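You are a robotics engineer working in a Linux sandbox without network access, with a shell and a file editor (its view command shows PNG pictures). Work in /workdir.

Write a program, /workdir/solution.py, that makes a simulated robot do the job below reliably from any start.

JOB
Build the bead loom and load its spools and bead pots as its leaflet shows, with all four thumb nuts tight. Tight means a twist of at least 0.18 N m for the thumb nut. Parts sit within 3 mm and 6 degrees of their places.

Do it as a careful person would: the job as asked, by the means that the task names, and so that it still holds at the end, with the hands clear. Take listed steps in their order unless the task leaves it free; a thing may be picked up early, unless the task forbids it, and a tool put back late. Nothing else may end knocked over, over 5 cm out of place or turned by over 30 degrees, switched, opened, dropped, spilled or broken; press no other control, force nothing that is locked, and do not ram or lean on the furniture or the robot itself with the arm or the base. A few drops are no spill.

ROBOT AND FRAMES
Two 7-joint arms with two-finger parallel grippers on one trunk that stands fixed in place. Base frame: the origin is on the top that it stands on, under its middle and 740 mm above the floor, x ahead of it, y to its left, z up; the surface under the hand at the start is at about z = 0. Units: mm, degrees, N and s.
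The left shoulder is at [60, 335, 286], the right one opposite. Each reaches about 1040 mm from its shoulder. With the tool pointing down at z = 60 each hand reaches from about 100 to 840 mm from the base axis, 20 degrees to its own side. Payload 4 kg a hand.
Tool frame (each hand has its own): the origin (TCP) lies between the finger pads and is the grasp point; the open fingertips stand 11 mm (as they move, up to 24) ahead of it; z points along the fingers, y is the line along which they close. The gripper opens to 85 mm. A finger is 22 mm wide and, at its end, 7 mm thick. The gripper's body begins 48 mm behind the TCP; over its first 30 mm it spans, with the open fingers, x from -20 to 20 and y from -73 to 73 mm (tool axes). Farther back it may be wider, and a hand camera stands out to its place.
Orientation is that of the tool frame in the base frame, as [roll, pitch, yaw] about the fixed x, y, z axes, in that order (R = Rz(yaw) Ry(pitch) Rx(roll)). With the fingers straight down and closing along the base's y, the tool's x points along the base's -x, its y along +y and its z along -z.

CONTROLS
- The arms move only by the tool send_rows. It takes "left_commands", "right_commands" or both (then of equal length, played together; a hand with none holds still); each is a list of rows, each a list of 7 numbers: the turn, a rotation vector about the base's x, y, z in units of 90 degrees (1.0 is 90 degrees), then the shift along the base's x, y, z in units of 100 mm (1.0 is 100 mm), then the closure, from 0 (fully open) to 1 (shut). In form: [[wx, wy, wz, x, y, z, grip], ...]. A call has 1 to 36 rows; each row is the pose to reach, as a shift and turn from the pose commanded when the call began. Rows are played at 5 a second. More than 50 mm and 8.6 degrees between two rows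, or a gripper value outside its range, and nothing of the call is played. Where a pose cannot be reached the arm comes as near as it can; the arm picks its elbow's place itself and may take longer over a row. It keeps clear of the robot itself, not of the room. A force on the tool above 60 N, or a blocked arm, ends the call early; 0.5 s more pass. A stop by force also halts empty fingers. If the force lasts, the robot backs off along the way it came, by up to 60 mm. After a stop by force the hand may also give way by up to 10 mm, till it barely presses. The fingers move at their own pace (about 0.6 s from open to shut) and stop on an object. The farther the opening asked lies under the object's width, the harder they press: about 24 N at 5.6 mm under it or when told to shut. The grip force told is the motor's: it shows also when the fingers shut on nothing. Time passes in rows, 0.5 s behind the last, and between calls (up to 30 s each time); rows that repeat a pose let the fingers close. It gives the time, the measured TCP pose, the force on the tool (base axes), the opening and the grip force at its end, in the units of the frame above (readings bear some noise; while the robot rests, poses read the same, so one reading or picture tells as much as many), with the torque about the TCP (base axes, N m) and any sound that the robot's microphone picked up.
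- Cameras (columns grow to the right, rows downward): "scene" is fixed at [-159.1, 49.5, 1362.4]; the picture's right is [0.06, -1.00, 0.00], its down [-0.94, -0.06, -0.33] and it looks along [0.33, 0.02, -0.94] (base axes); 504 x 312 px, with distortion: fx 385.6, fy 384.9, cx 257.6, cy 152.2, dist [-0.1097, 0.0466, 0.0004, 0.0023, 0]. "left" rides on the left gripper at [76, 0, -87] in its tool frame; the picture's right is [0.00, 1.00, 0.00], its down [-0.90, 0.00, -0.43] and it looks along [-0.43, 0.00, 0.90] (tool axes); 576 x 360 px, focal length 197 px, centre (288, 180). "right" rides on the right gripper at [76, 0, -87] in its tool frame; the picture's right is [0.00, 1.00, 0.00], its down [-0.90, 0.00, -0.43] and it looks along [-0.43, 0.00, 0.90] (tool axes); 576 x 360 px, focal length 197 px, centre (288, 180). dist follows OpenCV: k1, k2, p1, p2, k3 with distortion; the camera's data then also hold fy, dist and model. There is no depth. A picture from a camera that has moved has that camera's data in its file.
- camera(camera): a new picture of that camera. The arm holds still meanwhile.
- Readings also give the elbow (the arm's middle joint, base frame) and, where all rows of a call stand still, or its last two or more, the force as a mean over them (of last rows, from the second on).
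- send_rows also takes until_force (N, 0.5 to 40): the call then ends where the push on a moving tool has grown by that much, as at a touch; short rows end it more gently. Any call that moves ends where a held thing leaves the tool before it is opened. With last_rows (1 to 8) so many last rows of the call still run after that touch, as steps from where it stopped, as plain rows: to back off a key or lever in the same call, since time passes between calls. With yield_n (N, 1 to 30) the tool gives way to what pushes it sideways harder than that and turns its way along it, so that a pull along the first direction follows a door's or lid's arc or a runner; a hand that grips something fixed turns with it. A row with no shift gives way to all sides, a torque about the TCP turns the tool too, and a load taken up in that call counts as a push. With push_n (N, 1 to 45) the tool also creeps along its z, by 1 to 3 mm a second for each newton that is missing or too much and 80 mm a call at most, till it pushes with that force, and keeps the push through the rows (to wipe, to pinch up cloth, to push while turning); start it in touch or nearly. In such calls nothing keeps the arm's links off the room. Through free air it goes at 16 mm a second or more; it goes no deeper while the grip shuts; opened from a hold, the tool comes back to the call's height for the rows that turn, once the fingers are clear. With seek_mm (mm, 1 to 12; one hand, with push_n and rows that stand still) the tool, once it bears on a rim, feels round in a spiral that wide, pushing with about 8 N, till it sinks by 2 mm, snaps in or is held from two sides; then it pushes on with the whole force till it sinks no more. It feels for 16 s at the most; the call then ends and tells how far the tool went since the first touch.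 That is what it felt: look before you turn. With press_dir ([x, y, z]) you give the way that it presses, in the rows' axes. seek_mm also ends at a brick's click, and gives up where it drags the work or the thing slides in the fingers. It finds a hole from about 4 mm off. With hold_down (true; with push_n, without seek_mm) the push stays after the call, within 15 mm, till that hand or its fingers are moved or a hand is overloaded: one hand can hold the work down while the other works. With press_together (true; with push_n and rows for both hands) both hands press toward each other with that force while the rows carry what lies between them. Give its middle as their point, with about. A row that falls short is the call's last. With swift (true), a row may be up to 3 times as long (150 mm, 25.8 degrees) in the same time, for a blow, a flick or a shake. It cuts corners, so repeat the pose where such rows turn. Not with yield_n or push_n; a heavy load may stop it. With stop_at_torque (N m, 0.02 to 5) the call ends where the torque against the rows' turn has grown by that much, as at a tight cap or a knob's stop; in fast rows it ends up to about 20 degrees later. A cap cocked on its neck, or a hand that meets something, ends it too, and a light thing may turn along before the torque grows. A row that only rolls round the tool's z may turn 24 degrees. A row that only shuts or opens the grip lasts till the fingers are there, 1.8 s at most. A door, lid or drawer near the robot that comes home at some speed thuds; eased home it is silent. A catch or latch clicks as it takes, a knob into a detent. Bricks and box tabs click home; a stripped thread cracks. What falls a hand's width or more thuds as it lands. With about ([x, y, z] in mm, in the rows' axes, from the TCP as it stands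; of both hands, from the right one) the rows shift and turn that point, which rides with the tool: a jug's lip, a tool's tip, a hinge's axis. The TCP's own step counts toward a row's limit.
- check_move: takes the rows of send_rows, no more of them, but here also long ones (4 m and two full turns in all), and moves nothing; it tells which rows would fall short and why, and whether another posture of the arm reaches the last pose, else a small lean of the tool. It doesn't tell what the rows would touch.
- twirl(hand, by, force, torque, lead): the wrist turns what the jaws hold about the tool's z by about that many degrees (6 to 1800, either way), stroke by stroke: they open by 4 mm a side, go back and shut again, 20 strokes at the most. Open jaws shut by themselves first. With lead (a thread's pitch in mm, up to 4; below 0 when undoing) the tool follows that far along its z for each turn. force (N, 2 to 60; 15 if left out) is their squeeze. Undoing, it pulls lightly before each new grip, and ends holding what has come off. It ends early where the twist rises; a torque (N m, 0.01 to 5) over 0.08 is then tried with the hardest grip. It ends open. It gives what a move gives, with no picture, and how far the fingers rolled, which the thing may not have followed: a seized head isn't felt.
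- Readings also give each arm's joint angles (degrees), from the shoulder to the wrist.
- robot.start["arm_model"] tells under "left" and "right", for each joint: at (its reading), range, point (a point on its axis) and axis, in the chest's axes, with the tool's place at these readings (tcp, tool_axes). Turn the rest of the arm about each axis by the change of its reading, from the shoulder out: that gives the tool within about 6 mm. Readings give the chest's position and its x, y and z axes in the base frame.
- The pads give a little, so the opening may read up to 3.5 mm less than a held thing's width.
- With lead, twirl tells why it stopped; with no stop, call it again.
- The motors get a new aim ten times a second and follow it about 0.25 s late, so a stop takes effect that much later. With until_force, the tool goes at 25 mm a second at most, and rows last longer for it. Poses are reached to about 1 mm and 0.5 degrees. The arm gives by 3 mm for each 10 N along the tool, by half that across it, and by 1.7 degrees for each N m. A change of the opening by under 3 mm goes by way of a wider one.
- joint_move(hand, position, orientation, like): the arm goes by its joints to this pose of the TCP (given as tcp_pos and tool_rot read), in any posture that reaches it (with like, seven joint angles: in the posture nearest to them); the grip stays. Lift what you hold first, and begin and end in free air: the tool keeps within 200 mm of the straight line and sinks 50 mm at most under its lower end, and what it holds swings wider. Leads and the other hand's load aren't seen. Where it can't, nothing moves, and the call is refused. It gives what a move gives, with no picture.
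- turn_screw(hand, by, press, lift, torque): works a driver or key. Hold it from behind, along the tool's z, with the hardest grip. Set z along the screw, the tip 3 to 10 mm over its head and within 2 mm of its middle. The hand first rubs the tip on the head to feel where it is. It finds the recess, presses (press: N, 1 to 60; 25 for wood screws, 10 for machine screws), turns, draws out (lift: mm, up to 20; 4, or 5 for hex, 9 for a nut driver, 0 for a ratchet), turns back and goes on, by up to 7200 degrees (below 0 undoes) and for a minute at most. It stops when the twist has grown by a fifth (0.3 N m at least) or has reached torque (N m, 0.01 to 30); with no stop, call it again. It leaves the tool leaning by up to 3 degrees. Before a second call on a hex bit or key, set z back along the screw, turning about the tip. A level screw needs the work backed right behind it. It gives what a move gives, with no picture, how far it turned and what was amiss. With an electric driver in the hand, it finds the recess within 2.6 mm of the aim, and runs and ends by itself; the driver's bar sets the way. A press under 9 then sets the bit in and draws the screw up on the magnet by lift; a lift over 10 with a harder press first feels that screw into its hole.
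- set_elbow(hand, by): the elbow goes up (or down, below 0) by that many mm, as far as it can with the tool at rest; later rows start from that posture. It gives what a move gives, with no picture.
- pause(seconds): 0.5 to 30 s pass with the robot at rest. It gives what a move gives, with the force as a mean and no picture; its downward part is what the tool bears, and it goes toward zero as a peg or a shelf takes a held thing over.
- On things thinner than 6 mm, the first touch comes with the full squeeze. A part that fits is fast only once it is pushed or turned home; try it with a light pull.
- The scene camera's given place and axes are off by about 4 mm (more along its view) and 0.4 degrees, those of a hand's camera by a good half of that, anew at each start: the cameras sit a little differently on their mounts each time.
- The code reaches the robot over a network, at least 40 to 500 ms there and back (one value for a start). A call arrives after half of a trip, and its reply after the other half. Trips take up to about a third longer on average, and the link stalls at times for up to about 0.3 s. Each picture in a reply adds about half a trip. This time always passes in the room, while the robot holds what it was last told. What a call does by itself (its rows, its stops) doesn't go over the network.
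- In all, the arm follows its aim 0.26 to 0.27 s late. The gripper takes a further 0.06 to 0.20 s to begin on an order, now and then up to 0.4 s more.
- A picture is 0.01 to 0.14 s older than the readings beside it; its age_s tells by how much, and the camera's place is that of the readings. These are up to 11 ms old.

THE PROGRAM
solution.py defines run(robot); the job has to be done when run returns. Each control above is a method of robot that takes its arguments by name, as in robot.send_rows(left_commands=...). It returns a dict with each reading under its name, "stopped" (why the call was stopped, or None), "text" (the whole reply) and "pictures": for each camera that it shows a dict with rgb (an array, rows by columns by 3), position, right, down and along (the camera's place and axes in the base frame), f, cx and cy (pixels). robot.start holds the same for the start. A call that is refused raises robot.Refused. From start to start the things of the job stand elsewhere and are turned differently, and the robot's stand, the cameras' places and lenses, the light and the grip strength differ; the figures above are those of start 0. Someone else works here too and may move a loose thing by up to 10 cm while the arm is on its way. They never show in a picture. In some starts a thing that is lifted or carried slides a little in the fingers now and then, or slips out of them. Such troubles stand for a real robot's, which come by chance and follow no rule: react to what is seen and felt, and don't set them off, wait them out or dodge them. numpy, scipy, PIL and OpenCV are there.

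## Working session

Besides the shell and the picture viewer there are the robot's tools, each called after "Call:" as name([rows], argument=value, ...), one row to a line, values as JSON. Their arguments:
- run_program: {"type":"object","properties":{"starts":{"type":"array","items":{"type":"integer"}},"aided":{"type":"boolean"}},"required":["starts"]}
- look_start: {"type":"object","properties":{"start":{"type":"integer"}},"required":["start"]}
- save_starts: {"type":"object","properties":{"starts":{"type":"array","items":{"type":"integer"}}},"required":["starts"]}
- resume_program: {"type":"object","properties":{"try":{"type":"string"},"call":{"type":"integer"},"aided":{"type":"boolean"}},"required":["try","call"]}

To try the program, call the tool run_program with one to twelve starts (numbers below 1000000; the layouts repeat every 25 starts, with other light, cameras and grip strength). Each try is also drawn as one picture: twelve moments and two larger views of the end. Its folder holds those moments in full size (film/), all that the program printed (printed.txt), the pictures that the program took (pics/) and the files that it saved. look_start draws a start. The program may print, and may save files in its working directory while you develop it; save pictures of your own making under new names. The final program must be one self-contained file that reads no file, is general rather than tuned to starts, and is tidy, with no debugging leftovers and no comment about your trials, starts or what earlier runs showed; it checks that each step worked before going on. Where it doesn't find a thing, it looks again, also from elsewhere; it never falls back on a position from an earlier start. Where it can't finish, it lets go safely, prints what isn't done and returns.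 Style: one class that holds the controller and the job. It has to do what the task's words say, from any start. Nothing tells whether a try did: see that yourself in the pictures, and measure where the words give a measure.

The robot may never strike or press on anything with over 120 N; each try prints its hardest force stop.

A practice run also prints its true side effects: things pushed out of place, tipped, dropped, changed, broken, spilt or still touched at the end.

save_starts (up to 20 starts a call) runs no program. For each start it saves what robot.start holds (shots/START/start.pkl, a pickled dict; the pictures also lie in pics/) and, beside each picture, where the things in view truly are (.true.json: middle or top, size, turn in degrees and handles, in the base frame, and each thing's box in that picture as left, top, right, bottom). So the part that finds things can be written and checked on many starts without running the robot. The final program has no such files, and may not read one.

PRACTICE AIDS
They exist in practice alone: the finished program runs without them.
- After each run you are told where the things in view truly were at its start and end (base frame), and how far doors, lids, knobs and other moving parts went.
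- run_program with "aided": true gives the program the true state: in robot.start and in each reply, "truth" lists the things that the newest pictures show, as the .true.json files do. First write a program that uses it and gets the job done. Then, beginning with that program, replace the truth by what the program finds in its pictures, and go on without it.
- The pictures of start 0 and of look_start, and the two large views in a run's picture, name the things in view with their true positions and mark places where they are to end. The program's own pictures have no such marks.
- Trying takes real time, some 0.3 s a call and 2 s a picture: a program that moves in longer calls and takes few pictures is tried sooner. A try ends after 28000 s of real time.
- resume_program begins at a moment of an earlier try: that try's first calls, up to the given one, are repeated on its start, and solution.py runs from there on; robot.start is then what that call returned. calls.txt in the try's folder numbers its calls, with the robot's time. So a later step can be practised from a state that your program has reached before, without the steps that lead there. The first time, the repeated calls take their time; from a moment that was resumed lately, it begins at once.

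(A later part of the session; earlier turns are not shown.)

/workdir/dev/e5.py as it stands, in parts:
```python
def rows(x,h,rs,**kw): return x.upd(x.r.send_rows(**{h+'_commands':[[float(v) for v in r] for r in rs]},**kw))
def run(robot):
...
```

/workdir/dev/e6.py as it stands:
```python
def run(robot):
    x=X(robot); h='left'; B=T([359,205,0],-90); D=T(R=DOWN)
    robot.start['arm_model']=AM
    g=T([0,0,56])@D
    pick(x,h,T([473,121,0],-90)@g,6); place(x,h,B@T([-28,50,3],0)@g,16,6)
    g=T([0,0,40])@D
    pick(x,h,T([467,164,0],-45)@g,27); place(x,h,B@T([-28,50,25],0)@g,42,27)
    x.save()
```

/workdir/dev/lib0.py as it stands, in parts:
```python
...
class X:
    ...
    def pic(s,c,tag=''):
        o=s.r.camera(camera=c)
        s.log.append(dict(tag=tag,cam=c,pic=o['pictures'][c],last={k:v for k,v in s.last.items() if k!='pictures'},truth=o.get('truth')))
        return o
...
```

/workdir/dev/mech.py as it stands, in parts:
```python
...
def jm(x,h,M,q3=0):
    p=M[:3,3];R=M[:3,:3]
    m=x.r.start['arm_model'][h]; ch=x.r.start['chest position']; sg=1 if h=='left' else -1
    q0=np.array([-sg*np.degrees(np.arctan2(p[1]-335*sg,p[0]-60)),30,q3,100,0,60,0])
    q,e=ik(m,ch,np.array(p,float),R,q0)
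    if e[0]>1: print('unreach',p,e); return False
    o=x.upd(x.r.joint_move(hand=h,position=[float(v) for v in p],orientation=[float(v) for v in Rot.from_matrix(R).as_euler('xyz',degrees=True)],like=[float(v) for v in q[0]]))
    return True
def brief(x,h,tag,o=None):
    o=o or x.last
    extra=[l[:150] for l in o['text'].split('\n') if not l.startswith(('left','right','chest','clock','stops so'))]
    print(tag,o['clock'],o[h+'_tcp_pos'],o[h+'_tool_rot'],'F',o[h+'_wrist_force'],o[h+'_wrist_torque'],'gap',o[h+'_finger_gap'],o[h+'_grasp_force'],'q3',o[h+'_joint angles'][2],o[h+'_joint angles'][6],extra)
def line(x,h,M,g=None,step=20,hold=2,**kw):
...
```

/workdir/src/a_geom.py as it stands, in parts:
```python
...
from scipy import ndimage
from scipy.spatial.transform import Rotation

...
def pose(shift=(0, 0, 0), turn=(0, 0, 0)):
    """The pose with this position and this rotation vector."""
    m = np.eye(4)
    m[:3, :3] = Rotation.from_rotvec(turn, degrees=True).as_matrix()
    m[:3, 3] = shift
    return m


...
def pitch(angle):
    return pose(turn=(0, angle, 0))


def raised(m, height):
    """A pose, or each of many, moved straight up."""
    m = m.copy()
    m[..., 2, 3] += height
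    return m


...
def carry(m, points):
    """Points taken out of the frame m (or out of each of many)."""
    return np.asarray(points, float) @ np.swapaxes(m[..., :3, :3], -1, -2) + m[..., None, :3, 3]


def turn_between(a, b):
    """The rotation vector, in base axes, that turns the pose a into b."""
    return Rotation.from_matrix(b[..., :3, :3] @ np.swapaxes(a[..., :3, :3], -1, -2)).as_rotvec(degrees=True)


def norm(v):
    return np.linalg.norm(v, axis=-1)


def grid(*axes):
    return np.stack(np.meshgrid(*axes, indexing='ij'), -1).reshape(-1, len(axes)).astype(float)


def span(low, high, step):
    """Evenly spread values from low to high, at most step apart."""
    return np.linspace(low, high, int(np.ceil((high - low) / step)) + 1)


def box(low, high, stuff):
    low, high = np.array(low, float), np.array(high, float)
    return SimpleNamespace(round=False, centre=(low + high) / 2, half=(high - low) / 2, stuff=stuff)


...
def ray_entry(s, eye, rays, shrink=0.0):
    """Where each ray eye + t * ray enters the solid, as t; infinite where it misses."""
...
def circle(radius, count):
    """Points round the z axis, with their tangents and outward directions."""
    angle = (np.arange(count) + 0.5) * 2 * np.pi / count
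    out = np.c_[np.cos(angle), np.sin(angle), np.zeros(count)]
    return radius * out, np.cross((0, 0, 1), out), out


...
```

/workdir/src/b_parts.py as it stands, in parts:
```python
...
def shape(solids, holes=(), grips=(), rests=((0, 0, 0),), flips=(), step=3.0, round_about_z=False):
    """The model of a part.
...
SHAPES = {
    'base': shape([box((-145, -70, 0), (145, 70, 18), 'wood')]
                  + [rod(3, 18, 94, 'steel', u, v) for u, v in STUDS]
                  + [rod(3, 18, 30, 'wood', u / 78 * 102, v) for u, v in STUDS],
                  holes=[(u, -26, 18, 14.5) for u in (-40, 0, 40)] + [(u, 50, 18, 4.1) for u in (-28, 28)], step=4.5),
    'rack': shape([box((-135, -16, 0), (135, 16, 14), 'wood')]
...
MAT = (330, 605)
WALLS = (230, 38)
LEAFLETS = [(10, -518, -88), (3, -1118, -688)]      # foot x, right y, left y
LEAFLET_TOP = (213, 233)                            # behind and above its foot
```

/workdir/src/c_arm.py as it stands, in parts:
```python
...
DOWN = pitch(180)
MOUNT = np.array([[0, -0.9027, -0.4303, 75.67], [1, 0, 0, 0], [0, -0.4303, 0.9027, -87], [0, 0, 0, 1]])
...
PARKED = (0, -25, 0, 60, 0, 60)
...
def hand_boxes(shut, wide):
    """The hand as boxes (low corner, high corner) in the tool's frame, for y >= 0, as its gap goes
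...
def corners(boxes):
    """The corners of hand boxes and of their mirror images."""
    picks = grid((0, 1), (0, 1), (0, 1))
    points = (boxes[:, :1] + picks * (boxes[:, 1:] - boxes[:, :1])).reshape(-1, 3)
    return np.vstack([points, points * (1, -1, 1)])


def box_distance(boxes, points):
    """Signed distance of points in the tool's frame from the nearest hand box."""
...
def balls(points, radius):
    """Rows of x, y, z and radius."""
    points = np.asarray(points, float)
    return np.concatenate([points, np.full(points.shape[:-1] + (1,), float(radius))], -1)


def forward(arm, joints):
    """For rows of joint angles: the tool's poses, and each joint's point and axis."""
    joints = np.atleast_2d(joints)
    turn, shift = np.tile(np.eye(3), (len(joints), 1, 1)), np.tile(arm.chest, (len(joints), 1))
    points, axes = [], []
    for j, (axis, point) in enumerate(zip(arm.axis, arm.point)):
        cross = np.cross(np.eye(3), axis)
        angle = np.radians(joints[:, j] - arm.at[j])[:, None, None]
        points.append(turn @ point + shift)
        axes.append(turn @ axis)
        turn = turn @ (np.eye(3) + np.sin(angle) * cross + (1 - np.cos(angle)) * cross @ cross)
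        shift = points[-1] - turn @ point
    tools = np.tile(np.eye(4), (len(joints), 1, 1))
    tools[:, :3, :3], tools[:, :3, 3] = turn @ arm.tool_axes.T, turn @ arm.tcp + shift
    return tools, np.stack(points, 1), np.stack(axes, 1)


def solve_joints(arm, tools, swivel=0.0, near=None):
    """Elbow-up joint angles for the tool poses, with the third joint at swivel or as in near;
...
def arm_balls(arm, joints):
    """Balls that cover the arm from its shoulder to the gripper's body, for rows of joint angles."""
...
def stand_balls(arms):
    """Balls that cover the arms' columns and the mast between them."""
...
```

```bash
cd /workdir/src; cat > d_view.py <<'EOF'
# ---------------------------------------------------------------- pictures

FOCAL = 196.6
SIZE = np.array([576, 360])


def project(camera, points):
    """Pixels and depths of points in a hand camera."""
    local = (points - camera[:3, 3]) @ camera[:3, :3]
    return FOCAL * local[..., :2] / np.maximum(local[..., 2:], 1e-3) + (SIZE - 1) / 2, local[..., 2]


def pixel_rays(camera, pixels):
    """The rays through pixels, scaled to unit depth."""
    return np.c_[(pixels - (SIZE - 1) / 2) / FOCAL, np.ones(len(pixels))] @ camera[:3, :3].T


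def hand_screen(mount, gap, margin):
    """For each pixel, the depth at which the camera's own hand hides the view."""
    rays = pixel_rays(mount, grid(np.arange(0.5, SIZE[1], 2), np.arange(0.5, SIZE[0], 2))[:, ::-1])
    depth = np.full(len(rays), 1e4)
    for low, high in [*hand_boxes(gap, gap)[:5], ((-20, 0, -100), (20, 80 * gap / 85, -30))]:
        for side in (1, -1):
            solid = box(low, high, 'black')
            solid.centre[1] *= side
            depth = np.minimum(depth, ray_entry(solid, mount[:3, 3], rays))
    depth = cv2.resize(depth.reshape(SIZE[::-1] // 2).astype(np.float32), SIZE, interpolation=cv2.INTER_NEAREST)
    return cv2.erode(depth, np.ones((2 * margin + 1, 2 * margin + 1)))


def screened(screen, camera, occluders):
    """The screen with these balls painted in."""
    screen = screen.copy()
    pixels, depth = project(camera, occluders[:, :3])
    for (u, v), d, radius in zip(pixels, depth, occluders[:, 3]):
        if d > radius and abs(u) < 2000 and abs(v) < 2000:
            disc = cv2.circle(np.full_like(screen, 1e4), (int(u), int(v)), int(FOCAL * radius / d), float(d), -1)
            np.minimum(screen, disc, out=screen)
    return screen


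def sample(image, pixels, nearest=False):
    """The image's values at any array of pixels."""
    flat = pixels.reshape(-1, 2).astype(np.float32)
    count = len(flat)
    flat = np.resize(flat, (count // 256 + 1, 256, 2))
    values = cv2.remap(image, flat, None, cv2.INTER_NEAREST if nearest else cv2.INTER_LINEAR)
    return values.reshape((-1,) + image.shape[2:])[:count].reshape(pixels.shape[:-1] + image.shape[2:])


def sighted(view, points):
    """Pixels and depths of points, and which of them are in the picture and clear of the robot."""
    pixels, depth = project(view.camera, points)
    framed = (np.abs(pixels - (SIZE - 1) / 2) < SIZE / 2 - 4).all(-1) & (depth > 30)
    return pixels, depth, framed & (depth < sample(view.screen, pixels, nearest=True))


def find_mat(views):
    """The green mat's far left corner: the mat is cooler in colour than the wood all round it."""
    step, band = 2, 5
    xs, ys = np.arange(0, 760, step), np.arange(-400, 1100, step)
    points = grid(xs, ys, [0]).reshape(len(xs), len(ys), 3)
    contrast, weight = np.zeros((2, 2, len(xs), len(ys)), np.float32)
    for view in views:
        pixels, depth, clear = sighted(view, points)
        warmth = sample(view.light[..., 0] - view.light[..., 2], pixels)
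        for axis in (0, 1):
            smooth = ndimage.uniform_filter1d(warmth, band, axis)
            good = ndimage.minimum_filter1d(clear & (depth < 750), 2 * band + 1, axis) * (300 / np.maximum(depth, 200)) ** 2
            contrast[axis] += good * np.clip(np.roll(smooth, -3, axis) - np.roll(smooth, 3, axis), -0.5, 0.5)
            weight[axis] += good
    rise = contrast / (weight + 0.05)
    deep, wide = (int(length / step) for length in MAT)
    across = ndimage.uniform_filter1d(rise[0], wide, 1, mode='constant', origin=(wide - 1) // 2) * wide
    along = ndimage.uniform_filter1d(rise[1], deep, 0, mode='constant', origin=(deep - 1) // 2) * deep
    score = (across - np.roll(across, deep, 0) + 2 * along - np.roll(along, wide, 1)) * (ys > 360) * (xs > MAT[0])[:, None]
    i, j = np.unravel_index(score.argmax(), score.shape)
    return np.array([xs[i], ys[j]], float) if min(across[i, j], along[i, j]) > 10 else None


EOF
cat > m_class.py <<'EOF'
class LoomBuilder:
    """The controller and the job."""

    def __init__(self, robot):
        self.robot = robot
        self.reply = robot.start
        self.arms = {hand: self.describe_arm(hand) for hand in ('left', 'right')}
        self.stand = stand_balls(self.arms.values())
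        self.corner = None          # the green mat's far left corner
        self.base = None            # the loom's base
        self.things = []            # all that has been found: the base, the rack and the parts
        self.clutter = np.zeros((0, 4))
        self.views = []             # the pictures of the last look round

    # ------------------------------------------------------------ readings and plain moves

    def describe_arm(self, hand):
        model = self.robot.start['arm_model'][hand]
        arm = SimpleNamespace(hand=hand, chest=np.array(self.reply['chest position'], float), mount=MOUNT,
                              calibrated=False, parked=False, closure=0.0, held=None,
                              **{key: np.array(model[key], float)
                                 for key in ('at', 'range', 'point', 'axis', 'tcp', 'tool_axes')})
        arm.axis /= norm(arm.axis)[:, None]
        arm.aim = self.tool(arm)
        return arm

    def other(self, arm):
        return self.arms['right' if arm.hand == 'left' else 'left']

    def tool(self, arm):
        m = pose(self.reply[arm.hand + '_tcp_pos'])
        m[:3, :3] = Rotation.from_euler('xyz', self.reply[arm.hand + '_tool_rot'], degrees=True).as_matrix()
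        return m

    def joints(self, arm):
        return np.array(self.reply[arm.hand + '_joint angles'], float)

    def gap(self, arm):
        return float(np.clip(self.reply[arm.hand + '_finger_gap'], 0, 85))

    def slide(self, arm, target, gap=None, step=25.0, **guard):
        """Moves the tool on a straight line. Returns why it was stopped, or None."""
        if gap is not None:
            arm.closure = float(np.clip(1 - gap / 85, 0, 1))
        turn, shift = turn_between(arm.aim, target), target[:3, 3] - arm.aim[:3, 3]
        count = int(np.clip(np.ceil(max(norm(shift) / step, norm(turn) / 5)), 1, 34))
        rows = [[*map(float, min(i / count, 1) * np.r_[turn / 90, shift / 100]), arm.closure]
                for i in range(1, count + 3)]
        self.reply = self.robot.send_rows(**{arm.hand + '_commands': rows}, **guard)
        reached = not self.reply['stopped'] and norm(self.tool(arm)[:3, 3] - target[:3, 3]) < 4
        arm.aim = target if reached else self.tool(arm)
        return None if reached else self.reply['stopped'] or 'fell short'

    def set_gap(self, arm, gap):
        arm.closure = float(np.clip(1 - gap / 85, 0, 1))
        self.reply = self.robot.send_rows(**{arm.hand + '_commands': [[0.0] * 6 + [arm.closure]] * 2})
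        if self.reply['stopped']:
            arm.aim = self.tool(arm)

    # ------------------------------------------------------------ keeping clear

    def obstacles(self, but=None):
        """Balls for all that stands on the table, and for the leaflets."""
        found = [balls(carry(t.pose, SHAPES[t.kind].cloud), 0.3) for t in self.things
                 if t is not but and t.pose is not None]
        for foot, right, left in LEAFLETS:
            up, y = grid(span(0, 1, 0.035), span(right, left, 11)).T
            x = self.corner[0] + foot + up * LEAFLET_TOP[0]
            found.append(balls(np.c_[x, self.corner[1] + y, up * LEAFLET_TOP[1]], 3))
        return np.vstack(found + [self.clutter])

    def wall_room(self, points):
        return (self.corner + WALLS - points[..., :2]).min(-1)

    def hand_room(self, tools, boxes, obstacles):
        """How far the hand stays from the walls, the stand and the obstacles at each tool pose."""
        outline = carry(tools, corners(boxes))
        room = self.wall_room(outline).min(1) - 3
        low, high = outline.min(1), outline.max(1)
        obstacles = np.vstack([obstacles, self.stand + (0, 0, 0, 18)])
        reach = obstacles[:, 3:] + 15
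        obstacles = obstacles[((obstacles[:, :3] > low.min(0) - reach) & (obstacles[:, :3] < high.max(0) + reach)).all(1)]
        reach = obstacles[:, 3:] + 15
        for i in np.flatnonzero(room > 0):
            near = obstacles[((obstacles[:, :3] > low[i] - reach) & (obstacles[:, :3] < high[i] + reach)).all(1)]
            local = (near[:, :3] - tools[i, :3, 3]) @ tools[i, :3, :3]
            room[i] = (box_distance(boxes, local) - near[:, 3]).min(initial=min(room[i], 15))
        return room

    def arm_room(self, arm, joints, obstacles, other_joints):
        """How far the arm's links stay from everything else, for each row of joint angles."""
        links = arm_balls(arm, joints)
        room = (self.wall_room(links) - links[..., 3]).min(1)
        room = np.minimum(room, (links[..., 2] - links[..., 3]).min(1) - 15)
        own = norm(self.stand[:, :2] - (arm.chest + arm.point[0])[:2]) < 1
        other = self.other(arm)
        other_hand = carry(forward(other, other_joints)[0][0], grid((-30, 50), [0], (-110, -50)).tolist() + [(0, 0, 0)])
        robot = np.vstack([self.stand[~own], arm_balls(other, other_joints)[0], balls(other_hand, 65)])
        for group, which in ((robot, links), (self.stand[own], links[:, 12:])):
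            gaps = norm(which[:, :, None, :3] - group[:, :3]) - which[:, :, None, 3] - group[:, 3]
            room = np.minimum(room, gaps.min((1, 2)) - 15)
        low = links[..., 2] - links[..., 3] < LEAFLET_TOP[1] + 20
        if low.any():
            gaps = np.full(low.shape, np.inf)
            gaps[low] = KDTree(obstacles[:, :3]).query(links[low][:, :3], distance_upper_bound=90)[0] - links[low][:, 3]
            room = np.minimum(room, gaps.min(1) - 3)
        return room

    def carried_boxes(self, arm):
        """The hand as it is now, with what it holds."""
        boxes = hand_boxes(self.gap(arm), self.gap(arm))
        if arm.held is None:
            return boxes
        cloud = carry(arm.held.grip, SHAPES[arm.held.kind].cloud)
        cloud[:, 1] = np.abs(cloud[:, 1])
        return np.vstack([boxes, [[(cloud[:, 0].min(), 0, cloud[:, 2].min()), cloud.max(0)]]])

    def way_is_clear(self, arm, a, b, obstacles):
        """Whether the arm can go straight from the joint angles a to b."""
        joints = np.linspace(a, b, int(np.abs(b - a).max() / 4) + 3)
        tools = forward(arm, joints)[0]
        path = tools[:, :3, 3]
        line = np.linspace(path[0], path[-1], 30)
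        if norm(path[:, None] - line).min(1).max() > 170 or path[:, 2].min() < line[:, 2].min() - 35:
            return False
        boxes = self.carried_boxes(arm)
        room = np.minimum(self.hand_room(tools, boxes, obstacles),
                          self.arm_room(arm, joints, obstacles, self.joints(self.other(arm))))
        room = np.minimum(room, carry(tools, corners(boxes))[..., 2].min(1) - 90)
        progress = np.linspace(0, 1, len(room)) * np.abs(b - a).max()
        wanted = np.minimum(np.minimum(room[0] + progress / 4, room[-1] + progress[::-1] / 4), 12)
        return bool((room >= wanted - 1).all())

    def find_way(self, arm, goal):
        """Joint angles to pass on the way to the goal's, the goal's included; None if there is no way."""
        obstacles, start = self.obstacles(arm.held), self.joints(arm)
        if self.way_is_clear(arm, start, goal, obstacles):
            return [goal]
        ends = forward(arm, [start, goal])[0]
        stops = [solve_joints(arm, raised(ends, height), near=[start, goal]) for height in (70, 160)]
        stops = [q for joints, reached in stops for q in joints[reached]]
        for turn in span(*sorted((start[6], goal[6])), 90):
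            for heading in {start[0], goal[0], (start[0] + goal[0]) / 2, -30, 30}:
                stops += [np.array([heading, lean, 0, elbow, 0, wrist, turn])
                          for lean, elbow, wrist in ((15, 95, 70), (-5, 95, 55))]
        stops = np.array(stops)
        tools = forward(arm, stops)[0]
        roomy = np.minimum(self.hand_room(tools, self.carried_boxes(arm), obstacles),
                           self.arm_room(arm, stops, obstacles, self.joints(self.other(arm)))) > 3
        nodes = np.vstack([start, goal, stops[roomy]])
        cost = 50 + np.abs(nodes[:, None] - nodes).max(2)
        cost[0, 1] = cost[1, 0] = np.inf
        tried = set()
        while True:
            before = dijkstra(cost, indices=1, return_predecessors=True)[1]
            if before[0] < 0:
                return None
            way = [0]
            while way[-1] != 1:
                way.append(before[way[-1]])
            for i, j in zip(way, way[1:]):
                if (i, j) not in tried and not self.way_is_clear(arm, nodes[i], nodes[j], obstacles):
                    cost[i, j] = cost[j, i] = np.inf
                    break
                tried.add((i, j))
            else:
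                return list(nodes[way[1:]])

    def travel(self, arm, joints, target=None):
        """Takes the arm through free air to these joint angles, and its tool to the target. Returns whether it got there."""
        way = self.find_way(arm, joints)
        if way is None:
            return False
        tools = list(forward(arm, way)[0])
        if target is not None:
            tools[-1] = target
        for stop, tool in zip(way, tools):
            try:
                self.reply = self.robot.joint_move(
                    hand=arm.hand, position=tool[:3, 3].tolist(), like=stop.tolist(),
                    orientation=Rotation.from_matrix(tool[:3, :3]).as_euler('xyz', degrees=True).tolist())
            except self.robot.Refused:
                return False
            arm.parked = False
            if self.reply['stopped'] or norm(self.tool(arm)[:3, 3] - tool[:3, 3]) > 5:
                arm.aim = self.tool(arm)
                return False
            arm.aim = tool
        return True

    def parked_joints(self, arm):
        return np.array([*PARKED, np.clip(self.joints(arm)[6], -150, 150)], float)

    def park(self, arm):
        """Stands the arm up, out of the other's way."""
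        if not arm.parked:
            arm.parked = self.travel(arm, self.parked_joints(arm))
        return arm.parked

    def go(self, arm, joints, target):
        return self.park(self.other(arm)) and self.travel(arm, joints, target)

    # ------------------------------------------------------------ looking

    def make_view(self, arm, picture):
        tool = self.tool(arm)
        axes = np.array([picture['right'], picture['down'], picture['along']]).T
        tool[:3, :3] = Rotation.from_matrix(axes @ MOUNT[:3, :3].T).as_matrix()
        view = SimpleNamespace(arm=arm, tool=tool, gap=self.gap(arm),
                               light=np.log(picture['rgb'].astype(np.float32) + 10))
        self.aim_view(view)
        return view

    def aim_view(self, view):
        """Sets the view's camera pose from what is known of its mount."""
        view.camera = view.tool @ view.arm.mount
        screen = hand_screen(view.arm.mount, view.gap, 2 if view.arm.calibrated else 8)
        view.screen = screened(screen, view.camera, self.stand)

    def snap(self, arm):
        return self.make_view(arm, self.robot.camera(camera=arm.hand)['pictures'][arm.hand])

    def find_room(self):
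        """Finds the mat, and with it the walls and the leaflets."""
        self.views = [self.make_view(arm, self.robot.start['pictures'][hand]) for hand, arm in self.arms.items()]
        self.corner = find_mat(self.views)
        for hand in ('left', 'right', 'left'):
            if self.corner is None:
                arm = self.arms[hand]
                self.slide(arm, raised(arm.aim, 60), until_force=8)
                self.views.append(self.snap(arm))
                self.corner = find_mat(self.views)
        return self.corner is not None

    def table_cells(self, step, widen=0):
        """Points over the part of the table where the kit may lie."""
        x, y = self.corner
        cells = grid(span(x - 570, x + 90 + widen, step), span(y - 700 - 2 * widen, y + 15, step), [15])
        hidden = (norm(cells[:, None, :2] - self.stand[:, :2]) < self.stand[:, 3]).any(1)
        for foot, right, left in LEAFLETS:
            hidden |= (cells[:, 0] > x + foot - 10) & (cells[:, 1] > y + right - 10) & (cells[:, 1] < y + left + 10)
        return cells[~hidden]

    def look_over(self, cells, times, arms, known=(), most=14, height=195):
        """Takes pictures until each cell has been seen from so many places, the known views included."""
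        low, high = cells.min(0) - 100, cells.max(0) + 100
        tools = np.array([pose((x, y, height), (0, 0, yaw)) @ pitch(tilt) @ DOWN
                          for x, y in grid(span(low[0], high[0], 85), span(low[1], high[1], 85))
                          for yaw in (0, 90, 180, 270) for tilt in (0, -25)])
        obstacles = self.obstacles()
        tools = tools[self.hand_room(tools, hand_boxes(85, 85), obstacles) > 12]
        screen = hand_screen(MOUNT, 85, 6)
        blockers = np.vstack([self.stand[::2], obstacles[obstacles[:, 2] > 45][::25] + (0, 0, 0, 12)])

        def worth(camera):
            _, _, clear = sighted(SimpleNamespace(camera=camera, screen=screen), cells)
            rays, to_blockers = cells - camera[:3, 3], blockers[:, :3] - camera[:3, 3]
            length = norm(rays)
            ahead = rays / length[:, None] @ to_blockers.T
            blocked = (ahead < length[:, None] - 20) & (norm(to_blockers) ** 2 - ahead ** 2 < blockers[:, 3] ** 2)
            return (clear & ~blocked.any(1)) * np.clip((500 - length) / 130, 0, 1)

        options = []
        for arm in arms:
            joints, reached = solve_joints(arm, tools)
            reached[reached] = self.arm_room(arm, joints[reached], obstacles, self.parked_joints(self.other(arm))) > 12
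            options += [(arm, q, tool, worth(tool @ MOUNT)) for q, tool in zip(joints[reached], tools[reached])]
        views = list(known)
        while options and len(views) < len(known) + most:
            lacking = np.maximum(times - sum(worth(v.camera) for v in views), np.zeros(len(cells)))
            options = [o for o in options if all(norm((o[2] @ MOUNT - v.camera)[:3, 3]) > 70 for v in views)]
            gains = np.array([np.minimum(gain, lacking) @ lacking / times for _, _, _, gain in options])
            if gains.max(initial=0) < 0.004 * len(cells):
                break
            effort = [500 + np.abs(q - self.joints(arm)).max() + 300 * arm.parked for arm, q, _, _ in options]
            arm, q, tool, _ = options.pop(np.argmax(gains / effort))
            if self.go(arm, q, tool):
                if self.gap(arm) < 80 and arm.held is None:
                    self.set_gap(arm, 85)
                views.append(self.snap(arm))
        return views[len(known):]

EOF
sed -i 's/^from scipy.spatial.transform import Rotation/from scipy.sparse.csgraph import dijkstra\nfrom scipy.spatial import KDTree\nfrom scipy.spatial.transform import Rotation/' a_geom.py
cat > ../dev/t_mat.py <<'EOF'
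import pickle,time,json
exec(''.join(open('/workdir/src/'+f).read() for f in ('a_geom.py','b_parts.py','c_arm.py','d_view.py','m_class.py')))
for s in range(28):
    d=pickle.load(open(f'/workdir/shots/{s}/start.pkl','rb'))
    t=time.time(); b=LoomBuilder(SimpleNamespace(start=d)); 
    b.views=[b.make_view(a,d['pictures'][h]) for h,a in b.arms.items()]
    base=[t for c in ('scene','left','right') for t in json.load(open(f'/workdir/shots/{s}/pics/000_{c}.true.json'))['things'] if t['name']=='loom base'][0]['centre']
    c=find_mat(b.views); print(s,c,c-base[:2],find_mat(b.views[:1]),find_mat(b.views[1:]),round(time.time()-t,1))
EOF
python3 ../dev/t_mat.py
```

```text
0 [514. 408.] [155. 303.] [514. 408.] [512. 408.] 0.3
1 [508. 510.] [149. 305.] [508. 512.] [506. 508.] 0.2
2 [508. 812.] [149. 307.] None None 0.2
3 [512. 460.] [153. 305.] [508. 460.] [512. 460.] 0.2
4 [506. 408.] [142. 301.] [506. 410.] None 0.2
5 [508. 610.] [167. 294.] [504. 610.] [512. 608.] 0.2
6 [510. 710.] [167. 306.] [508. 710.] None 0.2
7 [460. 660.] [149. 300.] [718. 564.] None 0.2
8 [458. 408.] [164. 300.] [456. 406.] [460. 408.] 0.2
9 [508. 710.] [149. 305.] [508. 710.] None 0.2
10 [458. 412.] [156. 310.] [458. 412.] [458. 414.] 0.2
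11 [508. 610.] [158. 302.] [508. 610.] None 0.2
12 [508. 508.] [149. 303.] [506. 508.] [510. 512.] 0.2
13 [510. 710.] [151. 304.] [510. 710.] None 0.2
14 [508. 410.] [160. 302.] [508. 410.] [510. 408.] 0.2
15 [458. 560.] [146. 309.] [460. 560.] [456. 560.] 0.2
16 [510. 708.] [151. 341.] [510. 708.] None 0.2
17 [458. 510.] [142. 287.] [458. 510.] None 0.2
18 [508. 812.] [155. 322.] [506. 812.] None 0.2
19 [508. 710.] [161. 308.] None None 0.2
20 [508. 706.] [149. 301.] [508. 706.] None 0.2
21 [508. 408.] [149. 303.] None [508. 408.] 0.2
22 [458. 660.] [138. 297.] [460. 660.] None 0.2
23 [508. 412.] [149. 307.] [508. 412.] [508. 414.] 0.2
24 [508. 408.] [149. 303.] [506. 408.] [508. 408.] 0.2
25 [516. 408.] [157. 303.] [516. 408.] [516. 408.] 0.2
26 [512. 508.] [153. 303.] [512. 508.] [512. 508.] 0.2
27 [510. 808.] [151. 303.] None [508. 362.] 0.2
```

```bash
cd /workdir && ls -la . src dev && cat src/a_geom.py src/b_parts.py
```

```text
.:
total 44
drwxr-xr-x  9 agent agent 4096 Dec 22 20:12 .
drwxr-xr-x 22 root  root  4096 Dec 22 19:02 ..
drwxr-xr-x  2 agent agent 4096 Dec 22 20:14 dev
drwxr-xr-x  2 agent agent 4096 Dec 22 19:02 pics
drwxr-xr-x 14 agent agent 4096 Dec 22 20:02 runs
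drwxr-xr-x 30 agent agent 4096 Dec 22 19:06 shots
-rw-r--r--  1 agent agent 6349 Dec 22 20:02 solution.py
drwxr-xr-x  2 agent agent 4096 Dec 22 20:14 src
drwxr-xr-x  3 agent agent 4096 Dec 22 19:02 start0
drwxr-xr-x  2 agent agent 4096 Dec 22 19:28 v

dev:
total 80
drwxr-xr-x 2 agent agent 4096 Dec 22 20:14 .
drwxr-xr-x 9 agent agent 4096 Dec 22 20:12 ..
-rw-r--r-- 1 agent agent 1418 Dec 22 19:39 am1.py
-rw-r--r-- 1 agent agent 1009 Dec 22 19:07 e1.py
-rw-r--r-- 1 agent agent 1818 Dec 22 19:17 e2.py
-rw-r--r-- 1 agent agent 1021 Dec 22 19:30 e3.py
-rw-r--r-- 1 agent agent 1034 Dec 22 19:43 e4.py
-rw-r--r-- 1 agent agent  993 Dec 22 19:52 e5.py
-rw-r--r-- 1 agent agent  312 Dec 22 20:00 e6.py
-rw-r--r-- 1 agent agent  953 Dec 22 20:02 e7.py
-rw-r--r-- 1 agent agent 1421 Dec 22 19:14 kin0.py
-rw-r--r-- 1 agent agent 1199 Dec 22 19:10 leaf.py
-rw-r--r-- 1 agent agent 1570 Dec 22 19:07 lib0.py
-rw-r--r-- 1 agent agent 6646 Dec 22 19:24 meas.py
-rw-r--r-- 1 agent agent 2405 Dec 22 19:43 mech.py
-rw-r--r-- 1 agent agent  974 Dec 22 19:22 rect.py
-rw-r--r-- 1 agent agent  373 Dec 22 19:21 sheet.py
-rw-r--r-- 1 agent agent  638 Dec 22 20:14 t_mat.py
-rw-r--r-- 1 agent agent  877 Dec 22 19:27 x1.pkl

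src:
total 52
drwxr-xr-x 2 agent agent  4096 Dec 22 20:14 .
drwxr-xr-x 9 agent agent  4096 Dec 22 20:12 ..
-rw-r--r-- 1 agent agent  5102 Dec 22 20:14 a_geom.py
-rw-r--r-- 1 agent agent  5431 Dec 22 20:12 b_parts.py
-rw-r--r-- 1 agent agent  5942 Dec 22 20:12 c_arm.py
-rw-r--r-- 1 agent agent  3947 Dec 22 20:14 d_view.py
-rw-r--r-- 1 agent agent 14871 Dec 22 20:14 m_class.py
"""Builds the bead loom and loads its bead pots and spools as its leaflet shows.

Units are mm, degrees and N. A pose is a 4 x 4 matrix in the robot's base frame.
"""
from types import SimpleNamespace

import cv2
import numpy as np
from scipy import ndimage
from scipy.sparse.csgraph import dijkstra
from scipy.spatial import KDTree
from scipy.spatial.transform import Rotation

# ---------------------------------------------------------------- geometry


def pose(shift=(0, 0, 0), turn=(0, 0, 0)):
    """The pose with this position and this rotation vector."""
    m = np.eye(4)
    m[:3, :3] = Rotation.from_rotvec(turn, degrees=True).as_matrix()
    m[:3, 3] = shift
    return m


def spin(yaw):
    return pose(turn=(0, 0, yaw))


def pitch(angle):
    return pose(turn=(0, angle, 0))


def raised(m, height):
    """A pose, or each of many, moved straight up."""
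    m = m.copy()
    m[..., 2, 3] += height
    return m


def inverse(m):
    return np.linalg.inv(m)


def carry(m, points):
    """Points taken out of the frame m (or out of each of many)."""
    return np.asarray(points, float) @ np.swapaxes(m[..., :3, :3], -1, -2) + m[..., None, :3, 3]


def turn_between(a, b):
    """The rotation vector, in base axes, that turns the pose a into b."""
    return Rotation.from_matrix(b[..., :3, :3] @ np.swapaxes(a[..., :3, :3], -1, -2)).as_rotvec(degrees=True)


def norm(v):
    return np.linalg.norm(v, axis=-1)


def grid(*axes):
    return np.stack(np.meshgrid(*axes, indexing='ij'), -1).reshape(-1, len(axes)).astype(float)


def span(low, high, step):
    """Evenly spread values from low to high, at most step apart."""
    return np.linspace(low, high, int(np.ceil((high - low) / step)) + 1)


def box(low, high, stuff):
    low, high = np.array(low, float), np.array(high, float)
    return SimpleNamespace(round=False, centre=(low + high) / 2, half=(high - low) / 2, stuff=stuff)


def rod(radius, z0, z1, stuff, x=0, y=0):
    """A cylinder along z."""
    return SimpleNamespace(round=True, centre=np.array([x, y, (z0 + z1) / 2]),
                           half=np.array([radius, radius, (z1 - z0) / 2]), stuff=stuff)


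def inside(solids, points):
    found = np.zeros(len(points), bool)
    for s in solids:
        d = np.abs(points - s.centre)
        if s.round:
            found |= (norm(d[:, :2]) < s.half[0]) & (d[:, 2] < s.half[2])
        else:
            found |= (d < s.half).all(1)
    return found


def ray_entry(s, eye, rays, shrink=0.0):
    """Where each ray eye + t * ray enters the solid, as t; infinite where it misses."""
    origin, half = eye - s.centre, s.half - shrink
    rays = np.where(np.abs(rays) < 1e-9, 1e-9, rays)
    a, b = (-half - origin) / rays, (half - origin) / rays
    near, far = np.minimum(a, b), np.maximum(a, b)
    if s.round:
        square = (rays[:, :2] ** 2).sum(1)
        middle = -(rays[:, :2] @ origin[:2]) / square
        chord = np.sqrt(np.maximum(middle ** 2 - (origin[:2] @ origin[:2] - half[0] ** 2) / square, 0))
        enter, leave = np.maximum(middle - chord, near[:, 2]), np.minimum(middle + chord, far[:, 2])
    else:
        enter, leave = near.max(1), far.min(1)
    return np.where((enter < leave) & (enter > 0), enter, np.inf)


def skin(s, step):
    """Points all over a solid's surface."""
    z = span(-s.half[2], s.half[2], step)
    if not s.round:
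        points = grid(span(-s.half[0], s.half[0], step), span(-s.half[1], s.half[1], step), z)
        return s.centre + points[(np.abs(points) > s.half - 1e-6).any(1)]
    rings = [(s.half[0], h) for h in z] + [(r, h) for r in span(0, s.half[0], step)[:-1] for h in z[[0, -1]]]
    return s.centre + np.vstack([circle(r, max(int(2 * np.pi * r / step), 8))[0] + (0, 0, h) for r, h in rings])


def circle(radius, count):
    """Points round the z axis, with their tangents and outward directions."""
    angle = (np.arange(count) + 0.5) * 2 * np.pi / count
    out = np.c_[np.cos(angle), np.sin(angle), np.zeros(count)]
    return radius * out, np.cross((0, 0, 1), out), out


def sharp_edges(solids, step):
    """Points on the outer edges of a body made of solids, with their tangents."""
    found = []
    for s in solids:
        if s.round:
            points, along, out = circle(s.half[0], max(int(2 * np.pi * s.half[0] / step), 8))
            found += [(s.centre + points + (0, 0, z), along, out, np.cross(out, along))
                      for z in (-s.half[2], s.half[2])]
            continue
        for axis in range(3):
            along, u, v = np.roll(np.eye(3), -axis, 0)
            count = max(int(2 * s.half[axis] / step), 2)
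            line = s.centre + np.outer((np.arange(count) + 0.5) / count * 2 - 1, along * s.half)
            found += [(line + (i * u + j * v) * s.half, *np.tile([[along], [u], [v]], (1, count, 1)))
                      for i in (-1, 1) for j in (-1, 1)]
    points, along, u, v = (np.vstack(column) for column in zip(*found))
    filled = sum(inside(solids, points + 0.3 * (i * u + j * v)).astype(int) for i in (-1, 1) for j in (-1, 1))
    return points[filled % 2 == 1], along[filled % 2 == 1]


# ---------------------------------------------------------------- the kit


def shape(solids, holes=(), grips=(), rests=((0, 0, 0),), flips=(), step=3.0, round_about_z=False):
    """The model of a part.

    holes: (x, y, z, radius) of each hole's mouth.
    grips: (point, closing axis, width, how far the fingertips go past the point).
    rests: the turns in which it can lie; the first ones are the handiest.
    flips: the poses, other than turns about z of a round part, in which it looks the same.
    """
    points, along = sharp_edges([s for s in solids if s.stuff != 'coil'], step)
    for x, y, z, radius in holes:
        rim, tangent, _ = circle(radius, max(int(2 * np.pi * radius / step), 10))
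        points, along = np.vstack([points, rim + (x, y, z)]), np.vstack([along, tangent])
    cloud = np.vstack([skin(s, 1.4 * step) for s in solids])
    middle = (cloud.min(0) + cloud.max(0)) / 2
    lying = []
    for turn in rests:
        m = pose(turn=turn) @ pose(-middle)
        lying.append(raised(m, -carry(m, cloud)[:, 2].min()))
    return SimpleNamespace(solids=solids, holes=holes, grips=grips, edge_points=points, edge_along=along,
                           cloud=cloud, middle=middle, radius=norm(cloud - middle).max(), step=step,
                           rests=lying, flips=[np.eye(4), *flips], round=round_about_z)


def pot(colour):
    return shape([rod(13, 0, 25, colour + ' beads'), rod(14, 25, 31, colour)],
                 grips=[((0, 0, 26), Y, 28, 12), ((0, 0, 15.5), Z, 31, 6)],
                 rests=[(0, 0, 0), (0, 88, 0), (0, 180, 0)], round_about_z=True)


def spool(colour):
    return shape([rod(13.5, 0, 2, 'white'), rod(12, 2, 34, colour), rod(13.5, 34, 36, 'white')],
                 holes=[(0, 0, 0, 3.5), (0, 0, 36, 3.5)],
                 grips=[((0, 0, 32), Y, 26.5, 16), ((0, 0, 18), Z, 36, 6)],
                 rests=[(0, 0, 0), (0, 90, 0)], flips=[pose((0, 0, 36), (0, 180, 0))], round_about_z=True)


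X, Y, Z = np.eye(3)
STUDS = [(u, v) for u in (78, -78) for v in (26, -54)]
SHAPES = {
    'base': shape([box((-145, -70, 0), (145, 70, 18), 'wood')]
                  + [rod(3, 18, 94, 'steel', u, v) for u, v in STUDS]
                  + [rod(3, 18, 30, 'wood', u / 78 * 102, v) for u, v in STUDS],
                  holes=[(u, -26, 18, 14.5) for u in (-40, 0, 40)] + [(u, 50, 18, 4.1) for u in (-28, 28)], step=4.5),
    'rack': shape([box((-135, -16, 0), (135, 16, 14), 'wood')]
                  + [rod(2.5, 14, 24, 'steel', u, 0) for u in (-66, -22, 22, 66)],
                  holes=[(u, 0, 14, 4.5) for u in (-118, 118)], step=4.5),
    'cheek': shape([box((-35.5, -8, 0), (-13.5, 8, 52), 'walnut'), box((-13.5, -8, 0), (15, 8, 35), 'walnut'),
                    box((15, -8, 0), (24, 8, 23), 'walnut'), box((24, -8, 0), (35.5, 8, 35), 'walnut')],
                   holes=[(-24.5, 0, 52, 3.45), (-0.5, 0, 35, 3.45)],
                   grips=[((-24.5, 0, 36), Y, 16, 16), ((-4, 0, 24), Y, 16, 12), ((0, 0, 24), X, 71, 6)],
                   rests=[(0, 0, 0), (90, 0, 0), (-90, 0, 0), (0, -90, 0)]),
    'roller': shape([rod(10, -30.5, 30.5, 'wood'), rod(4, -52, 52, 'steel'),
                     rod(12.3, 52, 62.5, 'black'), rod(12.3, -62.5, -52, 'black')],
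                    grips=[((0, 0, z), Y, 20, 6) for z in (0, -16, 16)],
                    rests=[(0, 90, 0)], flips=[pitch(180)], round_about_z=True),
    'comb': shape([box((-10, -52, 0), (10, 52, 12), 'wood'), box((-3.5, -26, 12), (3.5, 26, 19), 'coil')],
                  holes=[(0, y, z, 3.5) for y in (-40, 40) for z in (0, 12)],
                  grips=[((0, y, 6), X, 20, 3.5) for y in (0, -18, 18)] + [((0, 0, 9.5), Z, 19, 6)],
                  rests=[(0, 0, 0), (0, 90, 0), (0, 133, 0)], flips=[spin(180)]),
    'nut': shape([rod(9, 0, 6, 'brass'), rod(12.9, 6, 16, 'brass')], holes=[(0, 0, 0, 3), (0, 0, 16, 3)],
                 grips=[((0, 0, 11), Y, 25.7, 4.5), ((0, 0, 8), Z, 16, 6)],
                 rests=[(0, 0, 0), (0, 57, 0), (0, 90, 0), (0, 180, 0)], step=2.5, round_about_z=True),
    'pin': shape([rod(3.4, 0, 13, 'steel'), rod(8, 13, 23, 'black'), rod(3, 23, 62, 'steel')],
                 grips=[((0, 0, 44), Y, 6, 13)], rests=[(0, 0, 0), (0, 97, 0), (0, 70, 0)], step=2.0,
                 round_about_z=True),
    'red pot': pot('red'), 'white pot': pot('white'), 'teal pot': pot('teal'),
    'blue spool': spool('blue'), 'yellow spool': spool('yellow'),
}

# The leaflet's steps: the part, its seat on the loom's base, and how far it slides down into it.
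STEPS = [
    [('cheek', pose((u / 78 * 102.5, v, 18), (0, 0, 0 if u > 0 else 180)), 76) for u, v in STUDS],
    [('roller', pose((u, -14, 45), (90, 0, 0)), 12) for u in (122, -122)],
    [('comb', pose((u, -14, 70)), 24) for u in (78, -78)],
    [('nut', pose((u, v, 82)), 12) for u, v in STUDS],
    [(name, pose((u, -26, 6)), 12) for name, u in (('red pot', -40), ('white pot', 0), ('teal pot', 40))],
    [('pin', pose((u, 50, 5)), 13) for u in (-28, 28)],
    [(name, pose((u, 50, 28)), 39) for name, u in (('blue spool', -28), ('yellow spool', 28))],
]
THREAD = 6.4    # a nut slides down its stud to this height above its seat; the rest takes turning

# The room, from the far left corner of the green mat.
MAT = (330, 605)
WALLS = (230, 38)
LEAFLETS = [(10, -518, -88), (3, -1118, -688)]      # foot x, right y, left y
LEAFLET_TOP = (213, 233)                            # behind and above its foot
```

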